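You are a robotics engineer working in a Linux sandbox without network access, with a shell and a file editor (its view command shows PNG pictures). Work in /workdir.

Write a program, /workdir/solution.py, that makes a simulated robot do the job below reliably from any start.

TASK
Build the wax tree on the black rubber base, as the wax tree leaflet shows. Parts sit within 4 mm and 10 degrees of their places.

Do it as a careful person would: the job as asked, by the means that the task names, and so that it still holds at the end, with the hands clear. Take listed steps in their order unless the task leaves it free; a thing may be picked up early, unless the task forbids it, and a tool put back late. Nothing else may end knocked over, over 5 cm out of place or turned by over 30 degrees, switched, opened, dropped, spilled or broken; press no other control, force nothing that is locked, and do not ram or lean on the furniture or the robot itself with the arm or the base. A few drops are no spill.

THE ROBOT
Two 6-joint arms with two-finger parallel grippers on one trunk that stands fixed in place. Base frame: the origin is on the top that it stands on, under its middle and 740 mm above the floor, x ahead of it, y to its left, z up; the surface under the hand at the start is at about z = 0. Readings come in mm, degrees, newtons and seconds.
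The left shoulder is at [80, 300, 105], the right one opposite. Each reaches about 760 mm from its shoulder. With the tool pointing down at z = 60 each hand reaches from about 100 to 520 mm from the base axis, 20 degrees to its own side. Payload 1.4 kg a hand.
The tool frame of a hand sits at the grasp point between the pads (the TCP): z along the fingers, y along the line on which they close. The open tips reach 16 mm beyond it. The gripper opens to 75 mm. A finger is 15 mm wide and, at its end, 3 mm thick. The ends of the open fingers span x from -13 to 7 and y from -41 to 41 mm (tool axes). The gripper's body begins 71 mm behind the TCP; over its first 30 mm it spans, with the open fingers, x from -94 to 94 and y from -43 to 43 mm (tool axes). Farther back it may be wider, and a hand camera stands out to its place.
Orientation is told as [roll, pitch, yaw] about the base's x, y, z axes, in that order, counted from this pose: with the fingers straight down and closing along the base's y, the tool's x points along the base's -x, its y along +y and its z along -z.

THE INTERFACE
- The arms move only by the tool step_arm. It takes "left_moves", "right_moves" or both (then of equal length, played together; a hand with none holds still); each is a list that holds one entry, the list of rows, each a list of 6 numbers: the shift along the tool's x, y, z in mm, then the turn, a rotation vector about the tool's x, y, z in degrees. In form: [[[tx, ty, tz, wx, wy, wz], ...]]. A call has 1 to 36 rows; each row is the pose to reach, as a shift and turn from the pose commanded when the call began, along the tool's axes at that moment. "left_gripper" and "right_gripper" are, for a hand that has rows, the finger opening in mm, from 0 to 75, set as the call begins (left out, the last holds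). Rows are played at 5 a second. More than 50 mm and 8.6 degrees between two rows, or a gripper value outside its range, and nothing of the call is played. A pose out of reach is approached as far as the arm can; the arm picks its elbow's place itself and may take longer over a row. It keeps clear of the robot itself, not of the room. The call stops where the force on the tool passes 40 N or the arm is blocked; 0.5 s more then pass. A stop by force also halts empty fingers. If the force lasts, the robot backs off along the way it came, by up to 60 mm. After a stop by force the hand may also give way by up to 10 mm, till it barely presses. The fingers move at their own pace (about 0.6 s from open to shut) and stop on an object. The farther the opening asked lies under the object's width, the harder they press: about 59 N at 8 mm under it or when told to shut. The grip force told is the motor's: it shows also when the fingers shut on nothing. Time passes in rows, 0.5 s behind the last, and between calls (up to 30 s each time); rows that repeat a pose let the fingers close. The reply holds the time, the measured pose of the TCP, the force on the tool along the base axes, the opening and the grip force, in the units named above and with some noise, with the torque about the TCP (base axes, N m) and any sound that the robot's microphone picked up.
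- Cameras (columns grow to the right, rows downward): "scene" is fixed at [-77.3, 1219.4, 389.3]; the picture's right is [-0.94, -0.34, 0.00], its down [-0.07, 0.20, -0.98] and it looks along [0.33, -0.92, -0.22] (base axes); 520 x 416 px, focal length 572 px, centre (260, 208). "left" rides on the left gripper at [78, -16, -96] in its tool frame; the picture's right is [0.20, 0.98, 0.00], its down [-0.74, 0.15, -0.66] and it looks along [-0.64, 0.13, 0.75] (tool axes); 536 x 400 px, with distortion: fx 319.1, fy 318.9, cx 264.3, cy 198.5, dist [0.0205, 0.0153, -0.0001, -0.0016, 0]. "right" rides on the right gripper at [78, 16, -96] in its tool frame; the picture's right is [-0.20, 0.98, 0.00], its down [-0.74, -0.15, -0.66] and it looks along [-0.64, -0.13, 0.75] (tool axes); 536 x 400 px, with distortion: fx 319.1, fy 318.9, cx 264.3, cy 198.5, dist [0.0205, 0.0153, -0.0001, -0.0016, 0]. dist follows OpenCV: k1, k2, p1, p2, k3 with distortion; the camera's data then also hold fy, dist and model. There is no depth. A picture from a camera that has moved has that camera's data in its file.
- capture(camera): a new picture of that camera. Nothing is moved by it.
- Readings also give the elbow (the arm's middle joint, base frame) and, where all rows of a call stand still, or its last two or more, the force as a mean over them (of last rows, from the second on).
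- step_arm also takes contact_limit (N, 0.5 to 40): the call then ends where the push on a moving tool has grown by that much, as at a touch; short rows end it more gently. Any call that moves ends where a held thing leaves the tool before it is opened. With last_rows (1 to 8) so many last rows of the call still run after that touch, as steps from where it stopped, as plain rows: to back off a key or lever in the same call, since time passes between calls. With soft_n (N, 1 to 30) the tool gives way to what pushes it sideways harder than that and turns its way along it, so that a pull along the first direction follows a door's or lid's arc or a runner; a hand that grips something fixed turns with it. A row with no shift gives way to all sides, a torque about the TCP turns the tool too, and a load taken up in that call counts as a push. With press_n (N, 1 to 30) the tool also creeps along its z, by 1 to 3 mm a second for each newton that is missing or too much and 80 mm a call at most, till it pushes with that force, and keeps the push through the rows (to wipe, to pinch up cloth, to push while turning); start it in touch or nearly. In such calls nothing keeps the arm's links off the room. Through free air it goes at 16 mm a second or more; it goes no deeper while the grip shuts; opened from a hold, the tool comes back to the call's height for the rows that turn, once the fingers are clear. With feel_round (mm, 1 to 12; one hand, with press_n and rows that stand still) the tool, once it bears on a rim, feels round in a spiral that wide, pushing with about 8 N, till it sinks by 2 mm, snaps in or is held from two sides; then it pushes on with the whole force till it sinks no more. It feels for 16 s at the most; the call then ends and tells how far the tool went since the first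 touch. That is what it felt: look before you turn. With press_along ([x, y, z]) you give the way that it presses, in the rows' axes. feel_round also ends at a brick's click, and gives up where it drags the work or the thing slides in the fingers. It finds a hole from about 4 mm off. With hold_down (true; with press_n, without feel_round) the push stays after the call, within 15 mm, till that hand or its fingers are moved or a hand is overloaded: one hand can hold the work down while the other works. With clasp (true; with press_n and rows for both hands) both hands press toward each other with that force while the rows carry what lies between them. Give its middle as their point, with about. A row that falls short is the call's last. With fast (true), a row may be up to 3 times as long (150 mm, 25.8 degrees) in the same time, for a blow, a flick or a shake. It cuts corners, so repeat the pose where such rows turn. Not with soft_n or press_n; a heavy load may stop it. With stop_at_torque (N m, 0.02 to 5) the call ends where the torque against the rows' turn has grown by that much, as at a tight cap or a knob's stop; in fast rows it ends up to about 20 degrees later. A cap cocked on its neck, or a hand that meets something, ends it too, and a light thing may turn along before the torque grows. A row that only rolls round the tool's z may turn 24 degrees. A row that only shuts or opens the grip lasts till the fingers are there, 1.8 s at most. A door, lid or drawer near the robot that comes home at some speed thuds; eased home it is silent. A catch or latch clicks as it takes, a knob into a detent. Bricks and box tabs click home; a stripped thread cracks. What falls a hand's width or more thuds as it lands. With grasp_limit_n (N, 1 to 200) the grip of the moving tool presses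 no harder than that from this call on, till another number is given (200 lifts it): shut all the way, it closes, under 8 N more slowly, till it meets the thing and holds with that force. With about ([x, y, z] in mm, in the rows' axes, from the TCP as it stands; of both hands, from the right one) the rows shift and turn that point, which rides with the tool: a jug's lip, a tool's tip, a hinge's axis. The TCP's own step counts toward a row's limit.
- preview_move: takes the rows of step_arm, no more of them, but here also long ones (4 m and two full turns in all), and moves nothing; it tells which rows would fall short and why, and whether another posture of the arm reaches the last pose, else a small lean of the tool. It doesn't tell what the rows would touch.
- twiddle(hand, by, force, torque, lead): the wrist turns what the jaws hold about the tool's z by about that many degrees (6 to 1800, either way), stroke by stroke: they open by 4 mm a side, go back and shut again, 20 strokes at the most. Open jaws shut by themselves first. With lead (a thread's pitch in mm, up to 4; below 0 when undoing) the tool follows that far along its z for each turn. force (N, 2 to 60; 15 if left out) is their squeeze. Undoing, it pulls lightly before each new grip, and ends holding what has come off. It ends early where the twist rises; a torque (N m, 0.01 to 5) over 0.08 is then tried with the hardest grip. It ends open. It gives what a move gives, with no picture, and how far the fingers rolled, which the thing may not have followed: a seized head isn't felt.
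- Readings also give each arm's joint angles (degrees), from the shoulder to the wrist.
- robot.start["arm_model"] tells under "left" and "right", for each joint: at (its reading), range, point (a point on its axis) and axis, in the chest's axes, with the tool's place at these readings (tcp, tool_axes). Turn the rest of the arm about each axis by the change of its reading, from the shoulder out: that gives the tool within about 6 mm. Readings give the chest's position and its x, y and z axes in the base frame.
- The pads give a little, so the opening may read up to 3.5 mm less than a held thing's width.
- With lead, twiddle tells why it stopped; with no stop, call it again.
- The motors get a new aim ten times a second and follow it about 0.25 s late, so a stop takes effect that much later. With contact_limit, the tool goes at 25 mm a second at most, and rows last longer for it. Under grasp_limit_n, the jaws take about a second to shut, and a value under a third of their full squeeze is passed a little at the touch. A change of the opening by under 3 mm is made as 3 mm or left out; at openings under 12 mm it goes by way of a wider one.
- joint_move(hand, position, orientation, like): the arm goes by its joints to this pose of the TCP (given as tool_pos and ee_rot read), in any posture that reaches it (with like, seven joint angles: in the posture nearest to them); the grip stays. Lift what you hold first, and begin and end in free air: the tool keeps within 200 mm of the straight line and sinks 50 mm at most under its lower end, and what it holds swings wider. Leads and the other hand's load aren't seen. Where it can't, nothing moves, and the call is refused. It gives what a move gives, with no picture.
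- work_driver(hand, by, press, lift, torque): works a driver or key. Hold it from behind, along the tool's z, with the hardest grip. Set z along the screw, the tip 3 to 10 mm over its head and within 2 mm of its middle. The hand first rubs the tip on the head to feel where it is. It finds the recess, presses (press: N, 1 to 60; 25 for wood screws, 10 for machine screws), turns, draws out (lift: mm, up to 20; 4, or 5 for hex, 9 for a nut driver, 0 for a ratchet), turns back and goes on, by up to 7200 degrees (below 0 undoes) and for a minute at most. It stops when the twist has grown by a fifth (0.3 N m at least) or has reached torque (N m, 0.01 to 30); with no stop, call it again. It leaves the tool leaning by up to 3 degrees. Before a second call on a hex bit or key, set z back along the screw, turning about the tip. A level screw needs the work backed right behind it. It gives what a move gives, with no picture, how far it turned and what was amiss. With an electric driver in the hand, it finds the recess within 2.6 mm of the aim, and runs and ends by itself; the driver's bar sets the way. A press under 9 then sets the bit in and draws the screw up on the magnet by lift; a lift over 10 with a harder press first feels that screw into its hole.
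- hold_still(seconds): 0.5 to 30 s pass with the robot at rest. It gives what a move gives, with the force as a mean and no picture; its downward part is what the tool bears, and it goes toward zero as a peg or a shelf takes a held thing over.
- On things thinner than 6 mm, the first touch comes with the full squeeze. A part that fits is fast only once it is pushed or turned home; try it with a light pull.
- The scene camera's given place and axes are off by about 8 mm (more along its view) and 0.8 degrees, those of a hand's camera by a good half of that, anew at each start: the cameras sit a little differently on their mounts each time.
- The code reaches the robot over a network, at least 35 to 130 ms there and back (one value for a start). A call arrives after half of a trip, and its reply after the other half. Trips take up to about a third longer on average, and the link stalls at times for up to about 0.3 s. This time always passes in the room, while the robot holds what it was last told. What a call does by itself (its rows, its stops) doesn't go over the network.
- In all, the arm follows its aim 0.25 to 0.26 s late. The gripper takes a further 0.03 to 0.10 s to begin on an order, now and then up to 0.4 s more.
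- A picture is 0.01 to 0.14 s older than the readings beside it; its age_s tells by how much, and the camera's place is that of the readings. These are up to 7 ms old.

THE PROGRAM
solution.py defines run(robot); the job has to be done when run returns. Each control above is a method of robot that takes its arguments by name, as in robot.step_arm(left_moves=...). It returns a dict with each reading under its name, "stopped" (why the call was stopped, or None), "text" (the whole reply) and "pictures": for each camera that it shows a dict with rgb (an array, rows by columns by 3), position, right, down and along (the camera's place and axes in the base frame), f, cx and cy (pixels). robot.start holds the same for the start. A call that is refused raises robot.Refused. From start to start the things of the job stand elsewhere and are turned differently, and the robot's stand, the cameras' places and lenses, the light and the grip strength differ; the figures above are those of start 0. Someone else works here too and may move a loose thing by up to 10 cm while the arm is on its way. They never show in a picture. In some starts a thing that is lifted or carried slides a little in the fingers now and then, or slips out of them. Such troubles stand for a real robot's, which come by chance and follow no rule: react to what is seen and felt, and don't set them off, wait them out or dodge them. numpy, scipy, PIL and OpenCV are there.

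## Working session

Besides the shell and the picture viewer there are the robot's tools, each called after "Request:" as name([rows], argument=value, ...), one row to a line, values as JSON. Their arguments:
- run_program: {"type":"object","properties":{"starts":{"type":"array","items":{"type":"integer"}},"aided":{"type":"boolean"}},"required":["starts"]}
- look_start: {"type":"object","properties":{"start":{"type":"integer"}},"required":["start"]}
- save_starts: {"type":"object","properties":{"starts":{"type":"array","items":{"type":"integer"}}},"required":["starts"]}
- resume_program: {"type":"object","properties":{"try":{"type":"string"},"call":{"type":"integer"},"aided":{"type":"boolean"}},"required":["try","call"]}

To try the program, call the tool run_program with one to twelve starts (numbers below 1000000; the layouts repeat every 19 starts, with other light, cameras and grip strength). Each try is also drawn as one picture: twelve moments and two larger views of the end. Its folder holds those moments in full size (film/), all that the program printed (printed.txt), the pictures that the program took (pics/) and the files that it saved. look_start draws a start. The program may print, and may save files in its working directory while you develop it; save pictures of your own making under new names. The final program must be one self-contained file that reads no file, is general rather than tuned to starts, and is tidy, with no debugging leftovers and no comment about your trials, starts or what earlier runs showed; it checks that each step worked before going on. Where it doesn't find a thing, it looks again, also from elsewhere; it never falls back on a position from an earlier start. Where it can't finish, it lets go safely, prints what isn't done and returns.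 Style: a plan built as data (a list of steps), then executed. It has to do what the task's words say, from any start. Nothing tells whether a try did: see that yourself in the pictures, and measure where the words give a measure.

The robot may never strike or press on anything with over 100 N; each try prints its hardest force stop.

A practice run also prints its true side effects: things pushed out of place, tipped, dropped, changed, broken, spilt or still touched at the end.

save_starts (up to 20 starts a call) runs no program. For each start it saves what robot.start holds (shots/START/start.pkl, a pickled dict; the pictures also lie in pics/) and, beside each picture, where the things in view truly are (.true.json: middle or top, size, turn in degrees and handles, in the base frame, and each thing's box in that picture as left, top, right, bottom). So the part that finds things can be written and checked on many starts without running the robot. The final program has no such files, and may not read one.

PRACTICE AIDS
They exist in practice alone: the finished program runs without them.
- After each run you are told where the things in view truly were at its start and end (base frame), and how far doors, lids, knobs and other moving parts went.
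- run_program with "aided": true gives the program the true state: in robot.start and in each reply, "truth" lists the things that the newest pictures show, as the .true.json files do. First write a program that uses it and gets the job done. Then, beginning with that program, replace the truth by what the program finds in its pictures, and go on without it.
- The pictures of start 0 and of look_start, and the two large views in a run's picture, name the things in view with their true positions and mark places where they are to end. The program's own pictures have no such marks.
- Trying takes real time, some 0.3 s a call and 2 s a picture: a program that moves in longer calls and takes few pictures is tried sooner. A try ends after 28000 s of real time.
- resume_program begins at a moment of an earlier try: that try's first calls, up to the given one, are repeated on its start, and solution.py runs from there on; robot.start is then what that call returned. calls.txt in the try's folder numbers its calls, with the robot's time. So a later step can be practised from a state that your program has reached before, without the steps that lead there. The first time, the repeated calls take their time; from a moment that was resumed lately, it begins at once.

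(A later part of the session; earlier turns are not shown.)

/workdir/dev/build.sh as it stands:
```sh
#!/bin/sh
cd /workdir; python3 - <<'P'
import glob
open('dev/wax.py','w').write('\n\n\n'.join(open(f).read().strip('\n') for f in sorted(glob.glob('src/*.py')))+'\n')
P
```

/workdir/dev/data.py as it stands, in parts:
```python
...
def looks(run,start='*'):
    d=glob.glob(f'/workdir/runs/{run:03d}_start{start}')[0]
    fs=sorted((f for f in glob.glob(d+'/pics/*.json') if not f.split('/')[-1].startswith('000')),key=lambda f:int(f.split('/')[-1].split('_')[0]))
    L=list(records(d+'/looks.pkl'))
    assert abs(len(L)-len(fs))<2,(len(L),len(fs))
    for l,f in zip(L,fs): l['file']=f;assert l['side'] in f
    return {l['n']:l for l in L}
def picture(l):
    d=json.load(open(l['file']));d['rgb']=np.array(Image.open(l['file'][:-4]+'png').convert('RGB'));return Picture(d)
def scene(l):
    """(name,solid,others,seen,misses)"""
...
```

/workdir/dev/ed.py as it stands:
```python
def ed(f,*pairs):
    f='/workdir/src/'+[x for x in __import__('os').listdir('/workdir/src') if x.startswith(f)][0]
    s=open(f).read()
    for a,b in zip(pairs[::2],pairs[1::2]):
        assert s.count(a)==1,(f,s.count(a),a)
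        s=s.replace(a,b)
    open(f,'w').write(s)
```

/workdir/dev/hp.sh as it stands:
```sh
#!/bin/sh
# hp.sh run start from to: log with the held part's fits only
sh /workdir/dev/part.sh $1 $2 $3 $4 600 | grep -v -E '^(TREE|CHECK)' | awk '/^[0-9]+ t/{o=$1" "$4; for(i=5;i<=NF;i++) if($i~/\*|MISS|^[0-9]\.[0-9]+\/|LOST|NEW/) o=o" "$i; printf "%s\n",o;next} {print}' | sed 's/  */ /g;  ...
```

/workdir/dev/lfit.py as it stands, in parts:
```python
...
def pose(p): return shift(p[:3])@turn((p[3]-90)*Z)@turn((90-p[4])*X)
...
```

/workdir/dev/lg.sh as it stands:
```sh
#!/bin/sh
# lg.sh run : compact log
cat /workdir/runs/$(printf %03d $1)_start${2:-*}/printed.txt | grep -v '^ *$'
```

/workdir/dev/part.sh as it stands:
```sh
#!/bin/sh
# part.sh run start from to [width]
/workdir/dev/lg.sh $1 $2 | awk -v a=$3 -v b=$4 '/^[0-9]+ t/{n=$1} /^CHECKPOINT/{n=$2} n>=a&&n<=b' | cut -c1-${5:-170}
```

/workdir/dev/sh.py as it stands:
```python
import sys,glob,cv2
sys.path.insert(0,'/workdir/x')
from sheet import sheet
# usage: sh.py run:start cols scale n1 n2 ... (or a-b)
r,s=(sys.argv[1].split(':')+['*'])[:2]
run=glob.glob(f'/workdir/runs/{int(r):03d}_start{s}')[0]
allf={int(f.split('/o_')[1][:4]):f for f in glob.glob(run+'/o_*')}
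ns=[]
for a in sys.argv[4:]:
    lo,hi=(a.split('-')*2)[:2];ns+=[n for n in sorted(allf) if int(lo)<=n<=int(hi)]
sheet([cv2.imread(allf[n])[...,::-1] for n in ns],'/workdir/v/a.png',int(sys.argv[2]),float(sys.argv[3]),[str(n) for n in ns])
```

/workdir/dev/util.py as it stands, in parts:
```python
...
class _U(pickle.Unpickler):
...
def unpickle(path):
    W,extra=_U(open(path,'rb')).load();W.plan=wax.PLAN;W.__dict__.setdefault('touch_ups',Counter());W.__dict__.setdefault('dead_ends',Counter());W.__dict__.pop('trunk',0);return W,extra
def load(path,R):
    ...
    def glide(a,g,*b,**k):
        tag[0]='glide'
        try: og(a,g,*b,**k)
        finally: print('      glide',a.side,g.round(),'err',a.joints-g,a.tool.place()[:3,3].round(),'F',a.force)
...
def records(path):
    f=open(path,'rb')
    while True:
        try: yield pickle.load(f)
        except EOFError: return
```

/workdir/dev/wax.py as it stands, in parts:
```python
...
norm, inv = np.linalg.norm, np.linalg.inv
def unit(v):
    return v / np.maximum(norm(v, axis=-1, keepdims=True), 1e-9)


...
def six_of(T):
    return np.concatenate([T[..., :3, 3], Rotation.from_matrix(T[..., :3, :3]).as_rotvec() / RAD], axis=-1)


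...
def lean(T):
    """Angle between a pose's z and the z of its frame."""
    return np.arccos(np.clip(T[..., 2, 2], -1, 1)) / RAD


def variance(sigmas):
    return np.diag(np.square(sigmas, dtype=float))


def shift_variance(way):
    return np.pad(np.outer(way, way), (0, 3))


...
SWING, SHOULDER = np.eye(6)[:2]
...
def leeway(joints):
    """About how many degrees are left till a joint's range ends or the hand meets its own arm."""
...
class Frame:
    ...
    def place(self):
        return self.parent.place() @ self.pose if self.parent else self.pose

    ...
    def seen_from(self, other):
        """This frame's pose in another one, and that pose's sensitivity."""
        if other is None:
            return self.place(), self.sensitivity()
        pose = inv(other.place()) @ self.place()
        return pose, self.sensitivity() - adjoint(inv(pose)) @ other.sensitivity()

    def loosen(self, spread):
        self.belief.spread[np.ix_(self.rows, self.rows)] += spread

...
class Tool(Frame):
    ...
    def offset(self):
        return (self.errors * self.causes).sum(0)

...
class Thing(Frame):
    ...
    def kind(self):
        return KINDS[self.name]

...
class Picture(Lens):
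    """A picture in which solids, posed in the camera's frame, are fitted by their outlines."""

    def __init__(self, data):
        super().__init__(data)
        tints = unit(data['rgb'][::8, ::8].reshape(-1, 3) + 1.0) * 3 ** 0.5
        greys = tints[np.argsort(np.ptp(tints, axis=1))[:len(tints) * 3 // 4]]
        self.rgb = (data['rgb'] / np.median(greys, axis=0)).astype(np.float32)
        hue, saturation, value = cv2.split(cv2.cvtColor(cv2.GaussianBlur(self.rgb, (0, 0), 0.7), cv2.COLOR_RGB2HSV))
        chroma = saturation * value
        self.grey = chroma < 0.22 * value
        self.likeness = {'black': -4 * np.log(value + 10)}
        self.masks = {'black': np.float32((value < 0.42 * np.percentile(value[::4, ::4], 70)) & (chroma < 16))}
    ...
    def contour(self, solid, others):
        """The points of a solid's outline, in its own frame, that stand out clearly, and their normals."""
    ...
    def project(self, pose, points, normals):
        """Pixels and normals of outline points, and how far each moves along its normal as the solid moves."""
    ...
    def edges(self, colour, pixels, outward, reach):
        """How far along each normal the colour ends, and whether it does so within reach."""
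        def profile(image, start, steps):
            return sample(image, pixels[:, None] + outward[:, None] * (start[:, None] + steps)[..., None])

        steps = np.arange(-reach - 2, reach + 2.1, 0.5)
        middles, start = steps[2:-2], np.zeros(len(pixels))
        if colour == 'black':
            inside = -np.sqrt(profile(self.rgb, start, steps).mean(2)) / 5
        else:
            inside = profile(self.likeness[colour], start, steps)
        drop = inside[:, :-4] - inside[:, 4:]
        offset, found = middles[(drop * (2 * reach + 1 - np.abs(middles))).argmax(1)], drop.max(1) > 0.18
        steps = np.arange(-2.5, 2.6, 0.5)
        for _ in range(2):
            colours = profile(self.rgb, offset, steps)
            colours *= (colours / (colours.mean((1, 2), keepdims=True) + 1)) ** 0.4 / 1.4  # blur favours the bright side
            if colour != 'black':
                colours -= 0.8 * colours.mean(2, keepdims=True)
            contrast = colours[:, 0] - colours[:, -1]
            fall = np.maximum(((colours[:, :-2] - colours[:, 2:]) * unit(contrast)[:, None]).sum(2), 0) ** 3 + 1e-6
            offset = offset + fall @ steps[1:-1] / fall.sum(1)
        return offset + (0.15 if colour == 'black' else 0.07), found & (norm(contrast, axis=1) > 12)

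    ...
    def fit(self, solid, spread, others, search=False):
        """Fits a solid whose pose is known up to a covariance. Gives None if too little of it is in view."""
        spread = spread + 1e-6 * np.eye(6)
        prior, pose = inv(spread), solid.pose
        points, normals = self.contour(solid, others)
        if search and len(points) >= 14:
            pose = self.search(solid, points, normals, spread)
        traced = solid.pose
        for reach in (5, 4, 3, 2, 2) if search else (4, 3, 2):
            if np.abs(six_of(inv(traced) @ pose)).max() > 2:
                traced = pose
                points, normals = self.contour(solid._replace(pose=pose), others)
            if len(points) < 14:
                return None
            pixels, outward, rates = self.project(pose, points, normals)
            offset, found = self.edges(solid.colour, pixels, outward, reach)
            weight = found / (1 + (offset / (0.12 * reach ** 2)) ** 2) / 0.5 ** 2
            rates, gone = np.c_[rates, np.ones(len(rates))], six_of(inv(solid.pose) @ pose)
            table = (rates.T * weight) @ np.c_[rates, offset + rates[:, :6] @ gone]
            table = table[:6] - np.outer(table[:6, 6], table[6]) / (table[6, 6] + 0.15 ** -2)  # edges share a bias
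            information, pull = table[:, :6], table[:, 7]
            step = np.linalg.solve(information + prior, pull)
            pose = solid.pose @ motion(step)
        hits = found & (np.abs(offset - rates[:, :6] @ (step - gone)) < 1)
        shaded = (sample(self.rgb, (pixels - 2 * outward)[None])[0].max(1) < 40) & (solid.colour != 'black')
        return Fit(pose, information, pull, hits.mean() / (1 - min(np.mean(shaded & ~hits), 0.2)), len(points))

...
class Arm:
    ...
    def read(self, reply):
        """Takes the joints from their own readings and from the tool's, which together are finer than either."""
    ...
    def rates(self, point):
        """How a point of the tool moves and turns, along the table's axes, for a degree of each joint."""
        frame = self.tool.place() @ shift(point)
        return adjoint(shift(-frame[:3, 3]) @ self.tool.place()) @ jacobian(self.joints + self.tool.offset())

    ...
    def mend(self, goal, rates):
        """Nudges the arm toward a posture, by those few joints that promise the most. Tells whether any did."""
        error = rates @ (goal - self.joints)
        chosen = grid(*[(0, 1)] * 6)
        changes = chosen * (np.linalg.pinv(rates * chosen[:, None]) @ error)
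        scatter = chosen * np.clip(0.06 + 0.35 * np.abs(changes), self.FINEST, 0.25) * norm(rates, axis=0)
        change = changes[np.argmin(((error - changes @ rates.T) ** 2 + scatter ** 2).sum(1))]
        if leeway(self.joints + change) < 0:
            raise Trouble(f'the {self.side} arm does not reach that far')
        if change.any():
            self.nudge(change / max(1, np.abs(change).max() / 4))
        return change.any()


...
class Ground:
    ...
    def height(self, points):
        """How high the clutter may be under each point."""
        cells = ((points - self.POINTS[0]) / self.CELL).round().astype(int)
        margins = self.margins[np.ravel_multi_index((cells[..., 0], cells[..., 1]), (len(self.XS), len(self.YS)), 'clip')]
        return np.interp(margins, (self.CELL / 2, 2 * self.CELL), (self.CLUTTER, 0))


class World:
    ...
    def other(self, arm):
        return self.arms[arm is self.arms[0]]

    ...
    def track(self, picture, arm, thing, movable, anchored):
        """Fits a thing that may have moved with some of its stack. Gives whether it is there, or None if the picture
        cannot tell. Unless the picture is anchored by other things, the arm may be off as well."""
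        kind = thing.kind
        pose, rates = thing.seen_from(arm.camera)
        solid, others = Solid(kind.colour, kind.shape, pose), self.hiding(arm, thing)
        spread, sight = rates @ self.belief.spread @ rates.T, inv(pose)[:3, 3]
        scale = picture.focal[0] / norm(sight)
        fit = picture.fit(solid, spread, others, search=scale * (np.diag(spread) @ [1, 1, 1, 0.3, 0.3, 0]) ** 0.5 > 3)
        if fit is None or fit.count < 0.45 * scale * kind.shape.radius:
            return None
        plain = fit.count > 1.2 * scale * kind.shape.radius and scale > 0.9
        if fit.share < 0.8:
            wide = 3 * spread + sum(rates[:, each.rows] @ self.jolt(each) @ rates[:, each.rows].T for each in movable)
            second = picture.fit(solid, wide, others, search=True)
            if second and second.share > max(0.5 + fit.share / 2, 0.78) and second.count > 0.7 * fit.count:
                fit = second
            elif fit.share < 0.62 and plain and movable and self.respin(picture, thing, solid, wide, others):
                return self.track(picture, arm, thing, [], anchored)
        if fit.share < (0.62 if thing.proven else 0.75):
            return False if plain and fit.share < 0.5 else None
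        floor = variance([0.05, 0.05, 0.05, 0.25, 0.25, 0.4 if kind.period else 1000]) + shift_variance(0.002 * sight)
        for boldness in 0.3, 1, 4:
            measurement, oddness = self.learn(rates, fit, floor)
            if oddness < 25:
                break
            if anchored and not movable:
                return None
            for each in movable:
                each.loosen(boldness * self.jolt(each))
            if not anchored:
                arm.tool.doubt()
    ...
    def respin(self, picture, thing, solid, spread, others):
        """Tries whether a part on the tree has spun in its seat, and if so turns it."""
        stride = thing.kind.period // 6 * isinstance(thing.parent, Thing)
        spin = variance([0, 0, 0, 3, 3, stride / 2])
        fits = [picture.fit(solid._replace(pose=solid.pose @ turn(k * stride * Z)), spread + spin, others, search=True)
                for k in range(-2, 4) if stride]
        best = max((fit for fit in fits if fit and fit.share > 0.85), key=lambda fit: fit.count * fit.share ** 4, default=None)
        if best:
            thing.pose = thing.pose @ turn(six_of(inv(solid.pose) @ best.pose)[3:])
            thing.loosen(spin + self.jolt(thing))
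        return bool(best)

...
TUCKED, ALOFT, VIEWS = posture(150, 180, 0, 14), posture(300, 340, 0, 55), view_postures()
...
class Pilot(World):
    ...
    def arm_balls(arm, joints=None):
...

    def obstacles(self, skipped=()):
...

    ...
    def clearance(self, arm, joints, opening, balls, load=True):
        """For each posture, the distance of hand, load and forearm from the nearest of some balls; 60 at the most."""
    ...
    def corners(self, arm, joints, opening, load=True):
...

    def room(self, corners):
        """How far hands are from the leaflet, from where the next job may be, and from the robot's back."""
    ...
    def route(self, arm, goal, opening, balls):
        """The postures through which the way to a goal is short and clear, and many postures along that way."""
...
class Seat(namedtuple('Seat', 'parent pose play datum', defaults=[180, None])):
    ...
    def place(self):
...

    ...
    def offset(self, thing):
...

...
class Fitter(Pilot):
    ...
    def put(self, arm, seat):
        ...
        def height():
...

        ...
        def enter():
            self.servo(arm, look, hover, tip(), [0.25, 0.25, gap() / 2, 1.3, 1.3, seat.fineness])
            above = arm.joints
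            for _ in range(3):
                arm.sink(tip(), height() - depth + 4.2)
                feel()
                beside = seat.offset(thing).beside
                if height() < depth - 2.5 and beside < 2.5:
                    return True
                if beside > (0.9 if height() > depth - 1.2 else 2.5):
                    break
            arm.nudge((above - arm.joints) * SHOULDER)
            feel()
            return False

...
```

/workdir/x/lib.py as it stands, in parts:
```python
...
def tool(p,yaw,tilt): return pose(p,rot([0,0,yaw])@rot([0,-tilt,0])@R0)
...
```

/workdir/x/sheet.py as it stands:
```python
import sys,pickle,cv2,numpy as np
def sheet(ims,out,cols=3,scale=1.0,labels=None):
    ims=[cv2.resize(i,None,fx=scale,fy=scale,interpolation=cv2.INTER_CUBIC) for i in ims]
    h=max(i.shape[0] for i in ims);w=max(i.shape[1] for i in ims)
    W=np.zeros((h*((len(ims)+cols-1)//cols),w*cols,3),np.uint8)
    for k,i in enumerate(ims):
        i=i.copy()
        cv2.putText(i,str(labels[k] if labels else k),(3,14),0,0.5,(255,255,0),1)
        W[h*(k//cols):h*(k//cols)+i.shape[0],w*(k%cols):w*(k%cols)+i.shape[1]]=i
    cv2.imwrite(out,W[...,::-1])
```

View /workdir/v/a.png

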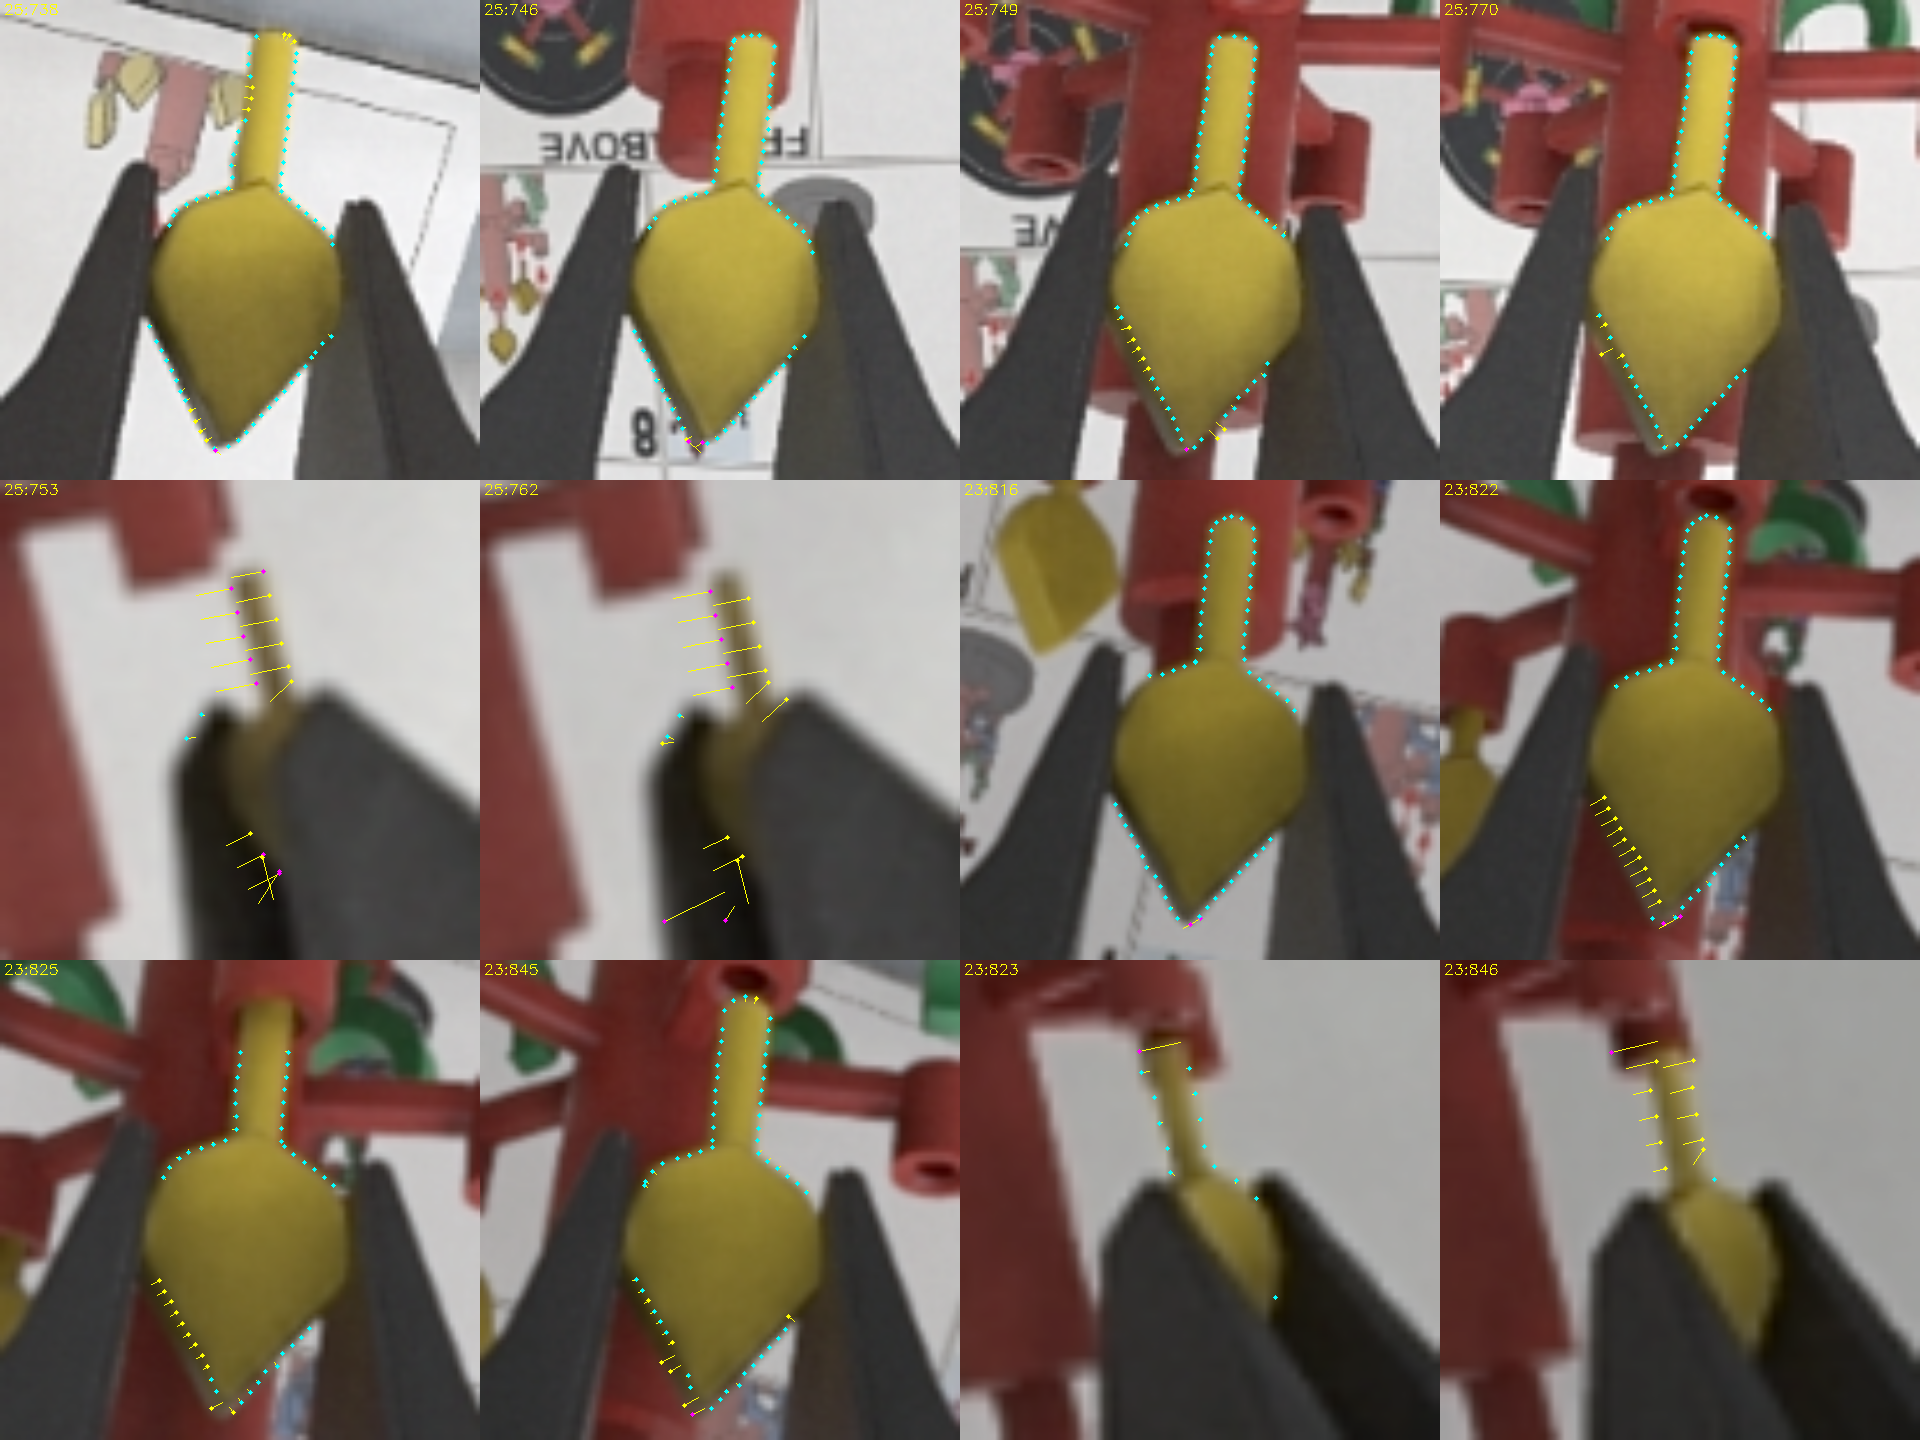

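```bash
cd /workdir/dev; cat > ev.py <<'EOF'
# compares edge finders on stored looks
from data import *
import inspect,textwrap,collections
src=textwrap.dedent(inspect.getsource(Picture.edges))
def variant(k):
    s=src.replace("            colours -= 0.8 * colours.mean(2, keepdims=True)\n",f"            hue = unit(np.cross(colours[:, 0].mean(0), [1, 1, 1]))\n            colours += {k} * (colours @ hue)[..., None] * hue - 0.8 * colours.mean(2, keepdims=True)\n")
    assert s!=src
    d={};exec(s,wax.__dict__,d);return d['edges']
V={k:variant(k) for k in (0,1,2,4)}
R=collections.defaultdict(list)
for s in (18,20,22,23,25,26,27,28,30,38):
    L=looks(24,s)
    for n in list(L)[20:420:9]:
        l=L[n];p=picture(l)
        for nm,so,o,seen,mis in scene(l):
            if not seen or nm in('base','leaflet'): continue
            held=norm(so.pose[:3,3]-l['tools'][l['side']=='right'][0][:3,3])<45 and l['tools'][l['side']=='right'][1]<24
            P=l['cam']@so.pose
            out=[]
            for k,f in V.items():
                Picture.edges=f
                fit=p.fit(so,variance([.4,.4,.4,1,1,1]),o)
                if not fit: break
                pts,N=p.contour(so._replace(pose=fit.pose),o)
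                if len(pts)<10: break
                px,nn,_=p.project(fit.pose,pts,N);off,fo=p.edges(so.colour,px,nn,2)
                out.append((fit.share,np.sqrt(np.mean(np.minimum(off[fo]**2,1))),np.median(off[fo])))
            else: R[nm,'held' if held else 'tree' if P[2,3]>25 else 'table'].append(out)
for k in sorted(R):
    a=np.array(R[k]);print(k,len(a),'share',a[...,0].mean(0).round(3)*100,'p5',np.percentile(a[...,0],5,axis=0),'rms',(100*a[...,1].mean(0)).round(1),'bias',a[...,2].mean(0))
EOF
time OMP_NUM_THREADS=1 python3 ev.py
```

```text
('button', 'held') 12 share [96.  96.  96.  95.8] p5 [0.81 0.81 0.81 0.81] rms [21.1 21.1 21.5 22.5] bias [0.02 0.03 0.03 0.03]
('button', 'table') 31 share [98.8 99.  99.  98.8] p5 [0.93 0.93 0.93 0.92] rms [23.1 22.6 22.5 23.4] bias [0. 0. 0. 0.]
('button', 'tree') 4 share [95.4 99.  96.5 96.5] p5 [0.88 0.97 0.92 0.92] rms [36.8 33.9 34.1 33.4] bias [0.17 0.18 0.18 0.17]
('crescent', 'held') 43 share [95.6 94.7 93.8 92.2] p5 [0.89 0.88 0.85 0.81] rms [29.9 31.6 33.1 36.2] bias [-0.07 -0.06 -0.05 -0.04]
('crescent', 'table') 412 share [97.7 97.5 97.2 96.7] p5 [0.9  0.9  0.89 0.88] rms [28.8 29.2 30.2 31.9] bias [0.04 0.05 0.05 0.05]
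('crescent', 'tree') 397 share [95.1 94.2 93.3 91.8] p5 [0.82 0.82 0.78 0.75] rms [31.3 33.3 35.2 38.7] bias [0.06 0.06 0.07 0.08]
('drop', 'held') 23 share [93.8 94.2 94.9 93.6] p5 [0.78 0.81 0.84 0.81] rms [31.1 30.7 30.9 32.7] bias [-0.11 -0.08 -0.06 -0.05]
('drop', 'table') 446 share [94.6 96.8 97.6 97.7] p5 [0.84 0.88 0.89 0.89] rms [29.  27.  25.6 26. ] bias [-0.03 -0.02 -0.01  0.  ]
('drop', 'tree') 51 share [96.  96.4 95.6 94.5] p5 [0.86 0.87 0.84 0.82] rms [27.6 27.7 28.8 31.9] bias [0.02 0.03 0.04 0.05]
('ring', 'held') 64 share [92.6 92.5 92.3 91.5] p5 [0.84 0.85 0.84 0.83] rms [28.5 29.2 29.7 31.5] bias [-0.09 -0.08 -0.08 -0.08]
('ring', 'table') 147 share [95.9 96.2 96.3 96.3] p5 [0.86 0.87 0.88 0.88] rms [34.1 33.5 33.5 34.2] bias [-0.08 -0.07 -0.07 -0.06]
('ring', 'tree') 869 share [94.5 93.8 92.8 91. ] p5 [0.82 0.79 0.76 0.73] rms [33.5 34.7 36.4 39.4] bias [-0.04 -0.03 -0.03 -0.03]
('star', 'table') 70 share [96.  96.  96.2 95.3] p5 [0.9  0.9  0.88 0.85] rms [29.9 29.9 30.5 32.4] bias [0.01 0.01 0.01 0.  ]
('wheel', 'held') 39 share [94.9 94.9 94.9 94.4] p5 [0.92 0.92 0.92 0.91] rms [38.6 38.6 38.9 39.6] bias [0.   0.01 0.01 0.02]
('wheel', 'table') 86 share [96.6 96.6 96.6 96.7] p5 [0.89 0.9  0.9  0.9 ] rms [30.2 30.1 30.1 30.7] bias [-0.02 -0.02 -0.02 -0.02]
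('wheel', 'tree') 444 share [94.7 94.9 94.5 93.3] p5 [0.86 0.87 0.87 0.84] rms [33.9 33.8 34.6 36.8] bias [0.   0.01 0.01 0.01]
real	3m25.214s
user	3m23.370s
sys	0m0.637s
```

```bash
cd /workdir/dev; cat > t2.py <<'EOF'
exec(open('ev.py').read().split('R=coll')[0])
for s,ref,ns in (25,746,(741,749,752,758,770)),(23,816,(812,819,822,825,828,830,833,845)):
    L=looks(24,s)
    def held(n):
        l=L[n];tool=l['tools'][0][0]
        return next(x for x in sorted(scene(l),key=lambda x:norm(x[1].pose[:3,3]-tool[:3,3])) if x[0]=='drop')
    p0=held(ref)[1].pose
    for n in ns:
        p=picture(L[n]);_,so,o,_,_=held(n);so=so._replace(pose=p0);out=''
        for k,f in V.items():
            Picture.edges=f;fit=p.fit(so,variance([1,2,1,5,3,3]),o,True)
            out+=f' | {fit.share:.2f} '+str(six_of(inv(p0)@fit.pose)[[1,3,5]].round(1))
        print(s,n,out)
EOF
OMP_NUM_THREADS=1 python3 t2.py
```

```text
25 741  | 0.93 [ 1.7 -0.8 -0.2] | 0.93 [ 1.7 -0.8 -0.1] | 0.92 [ 1.8 -0.9  0.1] | 0.91 [ 1.7 -0.7  0.1]
25 749  | 0.86 [-2.5  3.2  6.7] | 0.86 [-0.2  1.   1.6] | 0.93 [ 1.   0.2 -4.3] | 0.95 [ 0.9  0.3 -5.2]
25 752  | 0.91 [-2.3  3.8  5.9] | 0.92 [0.7 0.8 0.4] | 0.97 [ 1.5 -0.4 -0.9] | 0.93 [ 1.6 -0.6 -1.1]
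25 758  | 0.90 [-2.3  3.   5.1] | 0.91 [0.6 0.5 0.6] | 0.93 [ 1.4 -0.5 -1. ] | 0.91 [ 1.5 -0.8 -1.2]
25 770  | 0.92 [-2.1  3.3  5.2] | 0.93 [ 1.3  0.3 -0.2] | 0.95 [ 1.4 -0.1 -0.1] | 0.96 [ 1.2  0.3 -5.1]
23 812  | 0.95 [ 0.3 -0.3  0.1] | 0.95 [ 0.3 -0.8 -0.7] | 0.97 [ 0.3 -1.1 -0.7] | 0.95 [ 0.4 -1.3 -0.8]
23 819  | 0.76 [-2.6  0.1  1.6] | 0.97 [ 0.1 -0.4 -1.8] | 0.97 [ 0.2 -0.8 -0.7] | 0.95 [ 0.2 -1.1 -0.7]
23 822  | 0.72 [-2.3  0.3  0.7] | 0.94 [-0.2 -0.3 -0.6] | 0.94 [ 0.1 -0.5 -1.5] | 0.97 [ 0.  -1.  -0.7]
23 825  | 0.73 [-2.8 -3.4 -3.8] | 0.96 [ 0.5  1.5 -0.7] | 0.96 [ 0.6  1.2 -0.8] | 0.96 [ 0.6  1.  -1. ]
23 828  | 0.77 [-2.8 -1.8  0.2] | 0.94 [ 0.   0.4 -0.7] | 0.97 [ 0.2 -0.3 -2. ] | 0.97 [ 0.1 -0.6 -2. ]
23 830  | 0.80 [-2.7 -2.3 -0.3] | 0.95 [ 0.   0.4 -1.2] | 0.97 [ 0.1 -0.4 -1.8] | 0.98 [ 0.1 -0.8 -2. ]
23 833  | 0.78 [-2.5 -0.2  1.1] | 0.95 [ 0.1 -0.3 -0.8] | 0.92 [ 0.1 -0.3 -1. ] | 0.89 [ 0.  -0.6  0.3]
23 845  | 0.92 [ 0.   0.1 -1.9] | 0.95 [ 0.3 -0.1 -1.5] | 0.95 [ 0.2 -0.3 -1.2] | 0.97 [ 0.1 -0.8 -0.4]
```

```bash
cd /workdir/dev; cat > e1.py <<'EOF'
from ed import ed
ed('e_','''            if colour != 'black':
                colours -= 0.8''','''            if colour == 'yellow':  # in shade it differs from wood and red wax by little but its hue
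                hue = unit(np.cross(colours[:, 0].mean(0), np.ones(3)))
                colours += 2 * colours @ np.outer(hue, hue)
            if colour != 'black':
                colours -= 0.8''',
'''        if search and len(points) >= 14:''','''        if search and len(points) >= self.FEWEST:''',
'''            if len(points) < 14:''','''            if len(points) < self.FEWEST:''',
'''are fitted by their outlines."""
''','''are fitted by their outlines."""

    FEWEST = 7  # points of an outline
''')
ed('g_','''        spread, sight = rates @ self.belief.spread @ rates.T, inv(pose)[:3, 3]
''','''        watched = thing is self.other(arm).held  # the camera that rides with it misjudges its distance alike each time
        doubt = watched * shift_variance(0.006 * self.other(arm).camera.seen_from(thing)[0][:3, 3])
        spread, sight = rates @ self.belief.spread @ rates.T + doubt, inv(pose)[:3, 3]
''',
'''        if fit is None or fit.count < 0.45 * scale * kind.shape.radius:
''','''        if fit is None or fit.count < max(0.45 * scale * kind.shape.radius, 14) and not watched:
''',
'''        for boldness in 0.3, 1, 4:
''','''        thing.loosen(doubt)
        for boldness in 0.3, 1, 4:
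''',
'''if fit and fit.share > 0.85), key''','''if fit and fit.share > 0.85 and fit.count > 20), key''')
ed('f_','''        change = changes[np.argmin(((error - changes @ rates.T) ** 2 + scatter ** 2).sum(1))]
''','''        left = ((error - changes @ rates.T) ** 2).sum(1)
        change = changes[np.argmin(left + left ** 2 / 8 + (scatter ** 2).sum(1))]
''')
ed('i_','''            above = arm.joints
''','''            above, level = arm.joints, seat.place()
''','''                beside = seat.offset(thing).beside
                if height() < depth - 2.5 and beside < 2.5:
                    return True
                if beside > (0.9 if height() > depth - 1.2 else 2.5):
''','''                beside = seat.offset(thing).beside
                tipped = lean(inv(level) @ seat.place()) * bool(thing.kind.foot)  # a stem on a cup's rim tips the wheel
                if height() < depth - max(1.5 + 2 * tipped, 2.5) and beside < 2.5:
                    return True
                if beside > (0.9 if height() > depth - 1.2 else 2.5) or tipped > 0.9:
''')
EOF
python3 e1.py; sh build.sh; cat > t3.py <<'EOF'
from util import *
W,_=unpickle('/workdir/runs/024_start21/ck_447.pkl')
l,r=W.arms;print(l.joints,r.joints,r.tool.place()[:3,3],l.tool.place()[:3,3])
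balls=np.r_[W.obstacles(),W.arm_balls(l)]
def margins(way):
    c=W.corners(r,way,75);return np.c_[W.clearance(r,way,75,W.arm_balls(l)),W.clearance(r,way,75,W.obstacles()),c[...,2].min(1)-24,W.room(c),4*leeway(way)]
for sw in 0,-30,-60,-90:
    g=TUCKED+sw*SWING;print(sw,margins(np.array([r.joints,g])))
    try: print(np.array(W.route(r,g,75,balls)[0]))
    except Trouble as e: print(e)
print(margins(np.linspace(r.joints,TUCKED,12)))
print(margins(np.linspace(r.joints,TUCKED+r.joints*SWING,12)))
print(margins(np.linspace(r.joints,ALOFT+r.joints*SWING,12)))
EOF
OMP_NUM_THREADS=1 python3 t3.py; sh part.sh 24 21 330 436 200 | grep 'glide right'
```

```text
[ 9.17 -1.72 94.87 63.08  7.51 -9.91] [ 42.27  31.5   74.7   23.39  58.   -35.5 ] [363.69 144.65 169.48] [367.53 358.23 177.96]
0 [[ 60.    60.    77.02  43.18 120.02]
 [ 60.    60.   146.25   6.46  15.95]]
the right arm has no free way
-30 [[ 60.    60.    77.02  43.18 120.02]
 [ 60.    60.   146.22  19.86  15.95]]
the right arm has no free way
-60 [[ 60.    60.    77.02  43.18 120.02]
 [ 60.    60.   145.41  82.19  15.95]]
the right arm has no free way
-90 [[ 60.    60.    77.02  43.18 120.02]
 [ 60.    60.   144.39 104.39  15.95]]
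the right arm has no free way
[[  60.     60.     77.02   43.18  120.02]
 [  60.     60.     93.74    6.24  141.11]
 [  60.     60.    109.1   -30.21  162.2 ]
 [  60.     60.    124.49  -74.62  183.28]
 [  60.     60.    139.71  -92.76  170.26]
 [  60.     60.    146.47 -104.04  148.21]
 [  60.     60.    146.92 -107.06  126.17]
 [  60.     60.    147.11 -116.73  104.12]
 [  60.     60.    147.14  -92.59   82.08]
 [  60.     60.    147.07  -63.5    60.04]
 [  60.     60.    146.98  -30.17   37.99]
 [  60.     60.    146.25    6.46   15.95]]
[[ 60.    60.    77.02  43.18 120.02]
 [ 60.    60.    93.49  26.84 141.11]
 [ 60.    60.   108.67  10.71 162.2 ]
 [ 60.    60.   123.96  -5.06 183.28]
 [ 60.    60.   139.14 -29.01 170.26]
 [ 60.    60.   145.38 -25.97 148.21]
 [ 60.    60.   145.86 -18.37 126.17]
 [ 60.    60.   146.14 -10.12 104.12]
 [ 60.    60.   146.32 -15.4   82.08]
 [ 60.    60.   146.47  -0.64  60.04]
 [ 60.    60.   146.64  21.09  37.99]
 [ 60.    60.   145.47  42.56  15.95]]
[[ 60.    60.    77.02  43.18 120.02]
 [ 60.    60.   104.72  32.02 141.11]
 [ 60.    60.   130.89  20.37 162.2 ]
 [ 60.    60.   155.33   8.3  183.28]
 [ 60.    60.   178.3  -10.96 202.1 ]
 [ 60.    60.   199.57 -31.75 188.02]
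 [ 60.    60.   218.92 -29.06 173.94]
 [ 60.    60.   236.18 -12.64 159.86]
 [ 60.    60.   250.84 -17.07 145.77]
 [ 60.    60.   262.87 -28.4  131.69]
 [ 60.    60.   272.4  -30.39 117.61]
 [ 60.    60.   279.43 -10.01 103.53]]
      glide right [ -0. -43. 110.  84.  -0.   0.] err [-0.11 -0.2  -0.16 -0.05  0.1  -0.2 ] [ 170. -306.  215.] F [ 0.4 -0.9  1.3]
      glide right [ 65. -28. 110.  84.   0.   0.] err [-0.08  0.24  0.1   0.17  0.37 -0.21] [ 115. -173.  185.] F [ 0.  -0.2 -0.1]
      glide right [ 65.  26.  75.  28.  25. -19.] err [ 0.22 -0.16  0.03 -0.3  -0.14  0.07] [228. 211. 169.] F [-0.6  0.8  0.6]
      glide right [ 66. -28. 110.  84.   0.   0.] err [ 0.03  0.3   0.08 -0.28 -0.1   0.26] [ 117. -171.  185.] F [0.1 0.3 1.3]
      glide right [  0. -43. 110.  84.   0.   0.] err [ 0.03 -0.36 -0.01 -0.33 -0.58  0.21] [ 173. -306.  218.] F [-0.6  0.2  0.4]
      glide right [  0. -28. 110.  84.   0.   0.] err [ 0.57 -0.2   0.12 -0.18 -0.12  0.52] [ 199. -303.  187.] F [-0.2 -0.8  2.1]
      glide right [  1. -43. 110.  84.  -0.   1.] err [-0.88 -0.17 -0.15 -0.03  0.3  -0.34] [ 172. -305.  218.] F [ 0.6  1.7 -0.2]
      glide right [ 41. -34. 124.  58.  36. -61.] err [ 0.29 -0.11 -0.03 -0.2  -0.39  0.31] [ 178. -106.  179.] F [0.5 0.3 1.3]
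      glide right [ 41. -19. 124.  58.  36. -61.] err [ 0.13  0.4   0.17 -0.21  0.17 -0.4 ] [188. -97. 122.] F [-0.5  0.6  0. ]
      glide right [ 62. -19. 124.  58.  36. -62.] err [-0.37 -0.16 -0.03 -0.11  0.21  0.02] [112. -64. 122.] F [-0.9  1.2 -0.3]
      glide right [ 62.   6.  99.  41.  47. -48.] err [-0.05  0.44 -1.04  0.88 -0.05 -0.39] [157.  92. 164.] F [1.2 0.5 0.8]
      glide right [ 42.  32.  75.  24.  58. -35.] err [-0.11 -0.32  0.13 -0.15  0.2  -0.19] [364. 145. 169.] F [ 0.5 -0.8 -0.7]
```

```bash
cd /workdir/dev; cat > e1.py <<'EOF'
from ed import ed
ed('h_','''        stops = list(ends)
''','''        stops = [*ends, *arm.trail[-6:], *(TUCKED + np.outer(self.dice.uniform(0, 30) + np.arange(-105, 90, 30), SWING))]
''','''            arm.glide(joints, opening)
''','''            arm.trail.append(arm.joints)
            arm.glide(joints, opening)
''')
ed('f_','''self.held, self.deliveries, self.finger_fits = None, 0, 0''','''self.held, self.deliveries, self.finger_fits, self.trail = None, 0, 0, []''')
EOF
python3 e1.py; sh build.sh; sed -i "s/W.__dict__.pop('trunk',0);/[a.__dict__.setdefault('trail',[]) for a in W.arms];/" util.py; OMP_NUM_THREADS=1 python3 t3.py | head -12; sh hp.sh 24 22 484 510 170; sh hp.sh 24 25 781 900 190 | grep -v -E 'glide|nudge|error' | head -70
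```

```text
[ 9.17 -1.72 94.87 63.08  7.51 -9.91] [ 42.27  31.5   74.7   23.39  58.   -35.5 ] [363.69 144.65 169.48] [367.53 358.23 177.96]
0 [[ 60.    60.    77.02  43.18 120.02]
 [ 60.    60.   146.25   6.46  15.95]]
[[ 75.51 -27.73 109.72  84.01   0.     0.  ]
 [  0.   -42.73 109.72  84.01   0.     0.  ]
 [  0.   -27.73 109.72  84.01   0.     0.  ]]
-30 [[ 60.    60.    77.02  43.18 120.02]
 [ 60.    60.   146.22  19.86  15.95]]
[[ 80.21 -27.73 109.72  84.01   0.     0.  ]
 [-30.   -42.73 109.72  84.01   0.     0.  ]
 [-30.   -27.73 109.72  84.01   0.     0.  ]]
-60 [[ 60.    60.    77.02  43.18 120.02]
484 r
 error [ 1.02 -0.38 0.46 -0.09 0.25 -0.7 ]
 nudge [-0.14 -0.23 0. -0.16 0. 0. ] got [-0.06 -0.39 -0.05 -0.03 -0.04 0.01]
486 r
 grip (0,) 5.6 29.0
488 r cr*1.00/20/1
 !! 489 step_arm {'stopped': 'stopped in row 8 (right hand): the held thing left the tool; the commanded pose is now the measured one', 'stopped in row 8 (right hand)': '
 !! 489 ["right joints allow a turn about the tool's z of: [240.0, -10.0]", 'stopped in row 8 (right hand): the held thing left the tool; the commanded pose is now the me
 glide right [ 4. -11. 125. 74. 34. -101.] err [ 0. -0.09 -0.12 -0.14 -0.02 -0.09] [ 246. -232. 89.] F [-0.2 0. 0. ]
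Trying again: the right arm was stopped: stopped in row 8 (right hand): the held thing left the tool; the commanded pose is now the measured one.
491 l
 grip (0,) 0.6 0.0
493 r 1.00/72/0 NEW
 glide right [ 22. -18. 118. 73. 7. -47.] err [-0.03 -0.07 -0.34 -0.26 0.25 -0.5 ] [ 232. -235. 132.] F [0.3 0.5 0.9]
495 r
choose cost 14 0.1 s
PICK 495 right crescent(232.9,-122.7,2.1 y98 l66.5 e2 m0) width 6 tilt 39
 glide right [ 17. -15. 117. 65. 13. 18.] err [-0.22 0.03 -0.24 -0.06 0.09 -0.3 ] [ 245. -184. 140.] F [-0.9 -0.2 -0.4]
 glide right [ 12. -10. 133. 59. 26. 92.] err [-0.2 0.21 -0.02 0.14 -0.03 -0.03] [ 236. -147. 84.] F [0.6 0.4 0. ]
498 r
 glide right [ 12. -6. 138. 50. 27. 91.] err [-0.12 -0.17 0.1 0.28 0.02 -0.36] [ 235. -145. 53.] F [-0.8 0.7 -0.5]
500 r
 glide right [ 12. -2. 142. 42. 27. 91.] err [ 0.04 0.16 -0.18 0.55 -0.08 -0.24] [ 235. -145. 23.] F [-0.1 -0.6 0.5]
502 r
 error [ 3. 0.57 -2.09 0.24 -0.63 -0.1 ]
 nudge [ 0. 0.93 0. -0.78 0. 0. ] got [-0.13 0.9 -0.02 -1. -0. 0.01]
504 r
 grip (0,) 5.6 28.7
506 r cr*0.94/34/2
 glide right [ 12. -8. 134. 57. 27. 91.] err [ 0. 0.01 0.05 -0.3 0.03 -0.1 ] [ 238. -144. 75.] F [1.4 0.3 0.3]
508 r cr*0.97/30/2
in hand [-0.41 -0.5 0.55 -0.49 0.07 -1.38]
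 glide right [ 28. 19. 66. 73. 28. -52.] err [-0.08 -0.27 0.02 0.48 0.25 -0.12] [383. -63. 212.] F [-0.5 -0.2 -0.1]
 glide right [ 28. 28. 62. 75. 35. -64.] err [-0.06 -0.13 -0.16 0.2 -0.29 0.21] [398. -41. 168.] F [-2.1 -0.9 -1.5]
781 r
Trying again: the drop is not where it should be.
782 l
783 r
785 l
787 l
789 l
795 l
798 l
800 l
802 l
805 l
808 l
810 l
812 l
814 l
816 l
819 l
821 l 0.82/44/3 NEW
823 l drMISS LOST
825 l
828 l
830 l
832 l
834 l
836 l
838 l
841 r
843 l
845 r
847 r
849 l
852 r
854 l
856 r 0.89/56/19 NEW
858 r crMISS 0.94/71/10 NEW LOST
861 r crMISS 0.92/26/0 NEW LOST
863 r crMISS LOST
865 l
867 l
869 l
871 l
874 r
876 r
878 r
880 l 0.89/28/1 NEW
882 l crMISS LOST
884 r 0.77/26/5 NEW
886 r crMISS 0.95/76/0 NEW LOST
choose cost 12 0.2 s
PICK 886 left drop(307.2,373.5,5.0 y84 l0.9 e10 m0) width 17 tilt 30
888 l
890 l
892 l
894 l
 grip (0,) 16.2 27.7
896 l dr*0.91/22/2
 !! 897 step_arm {'stopped': 'stopped in row 9 (left hand): the held thing left the tool; the commanded pose is now the measured one', 'stopped in row 9 (left hand)': 'the held thing left th
 !! 897 ["left joints allow a turn about the tool's z of: [90.0, -160.0]", 'stopped in row 9 (left hand): the held thing left the tool; the commanded pose is now the measured one']
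Trying again: the left arm was stopped: stopped in row 9 (left hand): the held thing left the tool; the commanded pose is now the measured one.
 grip (0,) 0.0 4.4
```

```bash
cd /workdir/dev; cat > lost.py <<'EOF'
# lost.py run start: parts that lie over, by the truth
from util import *
seen={}
for l in records(f'/workdir/runs/{int(sys.argv[1]):03d}_start{sys.argv[2]}/looks.pkl'):
    for t in l['truth'] or []:
        if t['name'].startswith('wax') and t['tilt']>25:
            seen.setdefault((t['name'],tuple(t['centre']),t['tilt'],t['yaw']),[]).append(l['n'])
for k,v in seen.items(): print(k,len(v),v[:12],v[-1])
EOF
OMP_NUM_THREADS=1 python3 lost.py 24 25; sh lg.sh 24 25 | grep -E "^(PICK|Trying)|NEW.*drop" | sed 's/t[0-9.]* look \(.\).*NEW/\1 NEW/' | tail -32 | cut -c1-150;  OMP_NUM_THREADS=1 python3 sh.py 24:25 3 0.6 785 787 789 900-905
```

```text
Trying again: the drop is not where it should be.
821 l NEW ['drop(238.8,302.0,-8.6 y151 l67.2 e1 m0)']
PICK 886 left drop(307.2,373.5,5.0 y84 l0.9 e10 m0) width 17 tilt 30
Trying again: the left arm was stopped: stopped in row 9 (left hand): the held thing left the tool; the commanded pose is now the measured one.
903 l NEW ['drop(328.9,331.5,-7.7 y-96 l87.5 e1 m0)']
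PICK 1001 left drop(352.9,370.1,5.0 y86 l0.3 e14 m0) width 17 tilt 30
Trying again: the left arm fell short.
1182 l NEW ['drop(256.0,307.9,-6.3 y76 l82.1 e1 m0)']
Trying again: the left arm fell short.
Trying again: the right arm has no free way.
Trying again: the right arm has no free way.
1278 l NEW ['drop(250.9,302.5,-1.9 y-10 l77.5 e1 m0)']
PICK 1347 left drop(261.7,376.4,5.4 y54 l8.0 e13 m0) width 6 tilt 15
1454 l NEW ['drop(252.3,308.8,-21.1 y33 l88.0 e1 m0)']
PICK 1486 left drop(215.3,380.1,5.1 y85 l0.3 e12 m0) width 6 tilt 25
1590 l NEW ['drop(247.3,313.7,-5.5 y-34 l106.0 e1 m0)']
PICK 1635 left drop(322.0,331.8,3.3 y-95 l88.9 e8 m0) width 17 tilt -57
Trying again: the left hand does not come to rest at its goal.
1715 l NEW ['drop(246.8,305.0,-10.6 y102 l75.3 e1 m0)']
1717 l NEW ['drop(261.7,306.0,-12.3 y-12 l79.0 e1 m0)'] LOST ['drop(246.8,305.0,-10.6 y102 l75.4 e1 m1)']
PICK 1808 left drop(321.9,331.7,3.1 y-95 l89.6 e9 m0) width 17 tilt -60
Trying again: the left hand does not come to rest at its goal.
1938 l NEW ['drop(238.5,299.0,-1.9 y144 l61.7 e1 m0)']
PICK 1980 left drop(321.8,331.6,3.1 y-95 l89.7 e9 m0) width 17 tilt -114
Trying again: the left hand does not come to rest at its goal.
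Trying again: no way is seen to set the drops into the third wheel.
2112 l NEW ['drop(261.3,305.9,-11.4 y-12 l78.2 e1 m0)']
2135 l NEW ['drop(253.7,309.4,4.3 y6 l99.9 e1 m0)']
Trying again: no way is seen to set the drops into the third wheel.
2223 r NEW ['drop(246.8,273.5,7.2 y122 l58.0 e1 m0)']
Trying again: no way is seen to set the drops into the third wheel.
PICK 2312 left star(317.9,457.2,0.0 y110 l0.3 e16 m0) width 7 tilt 30
```

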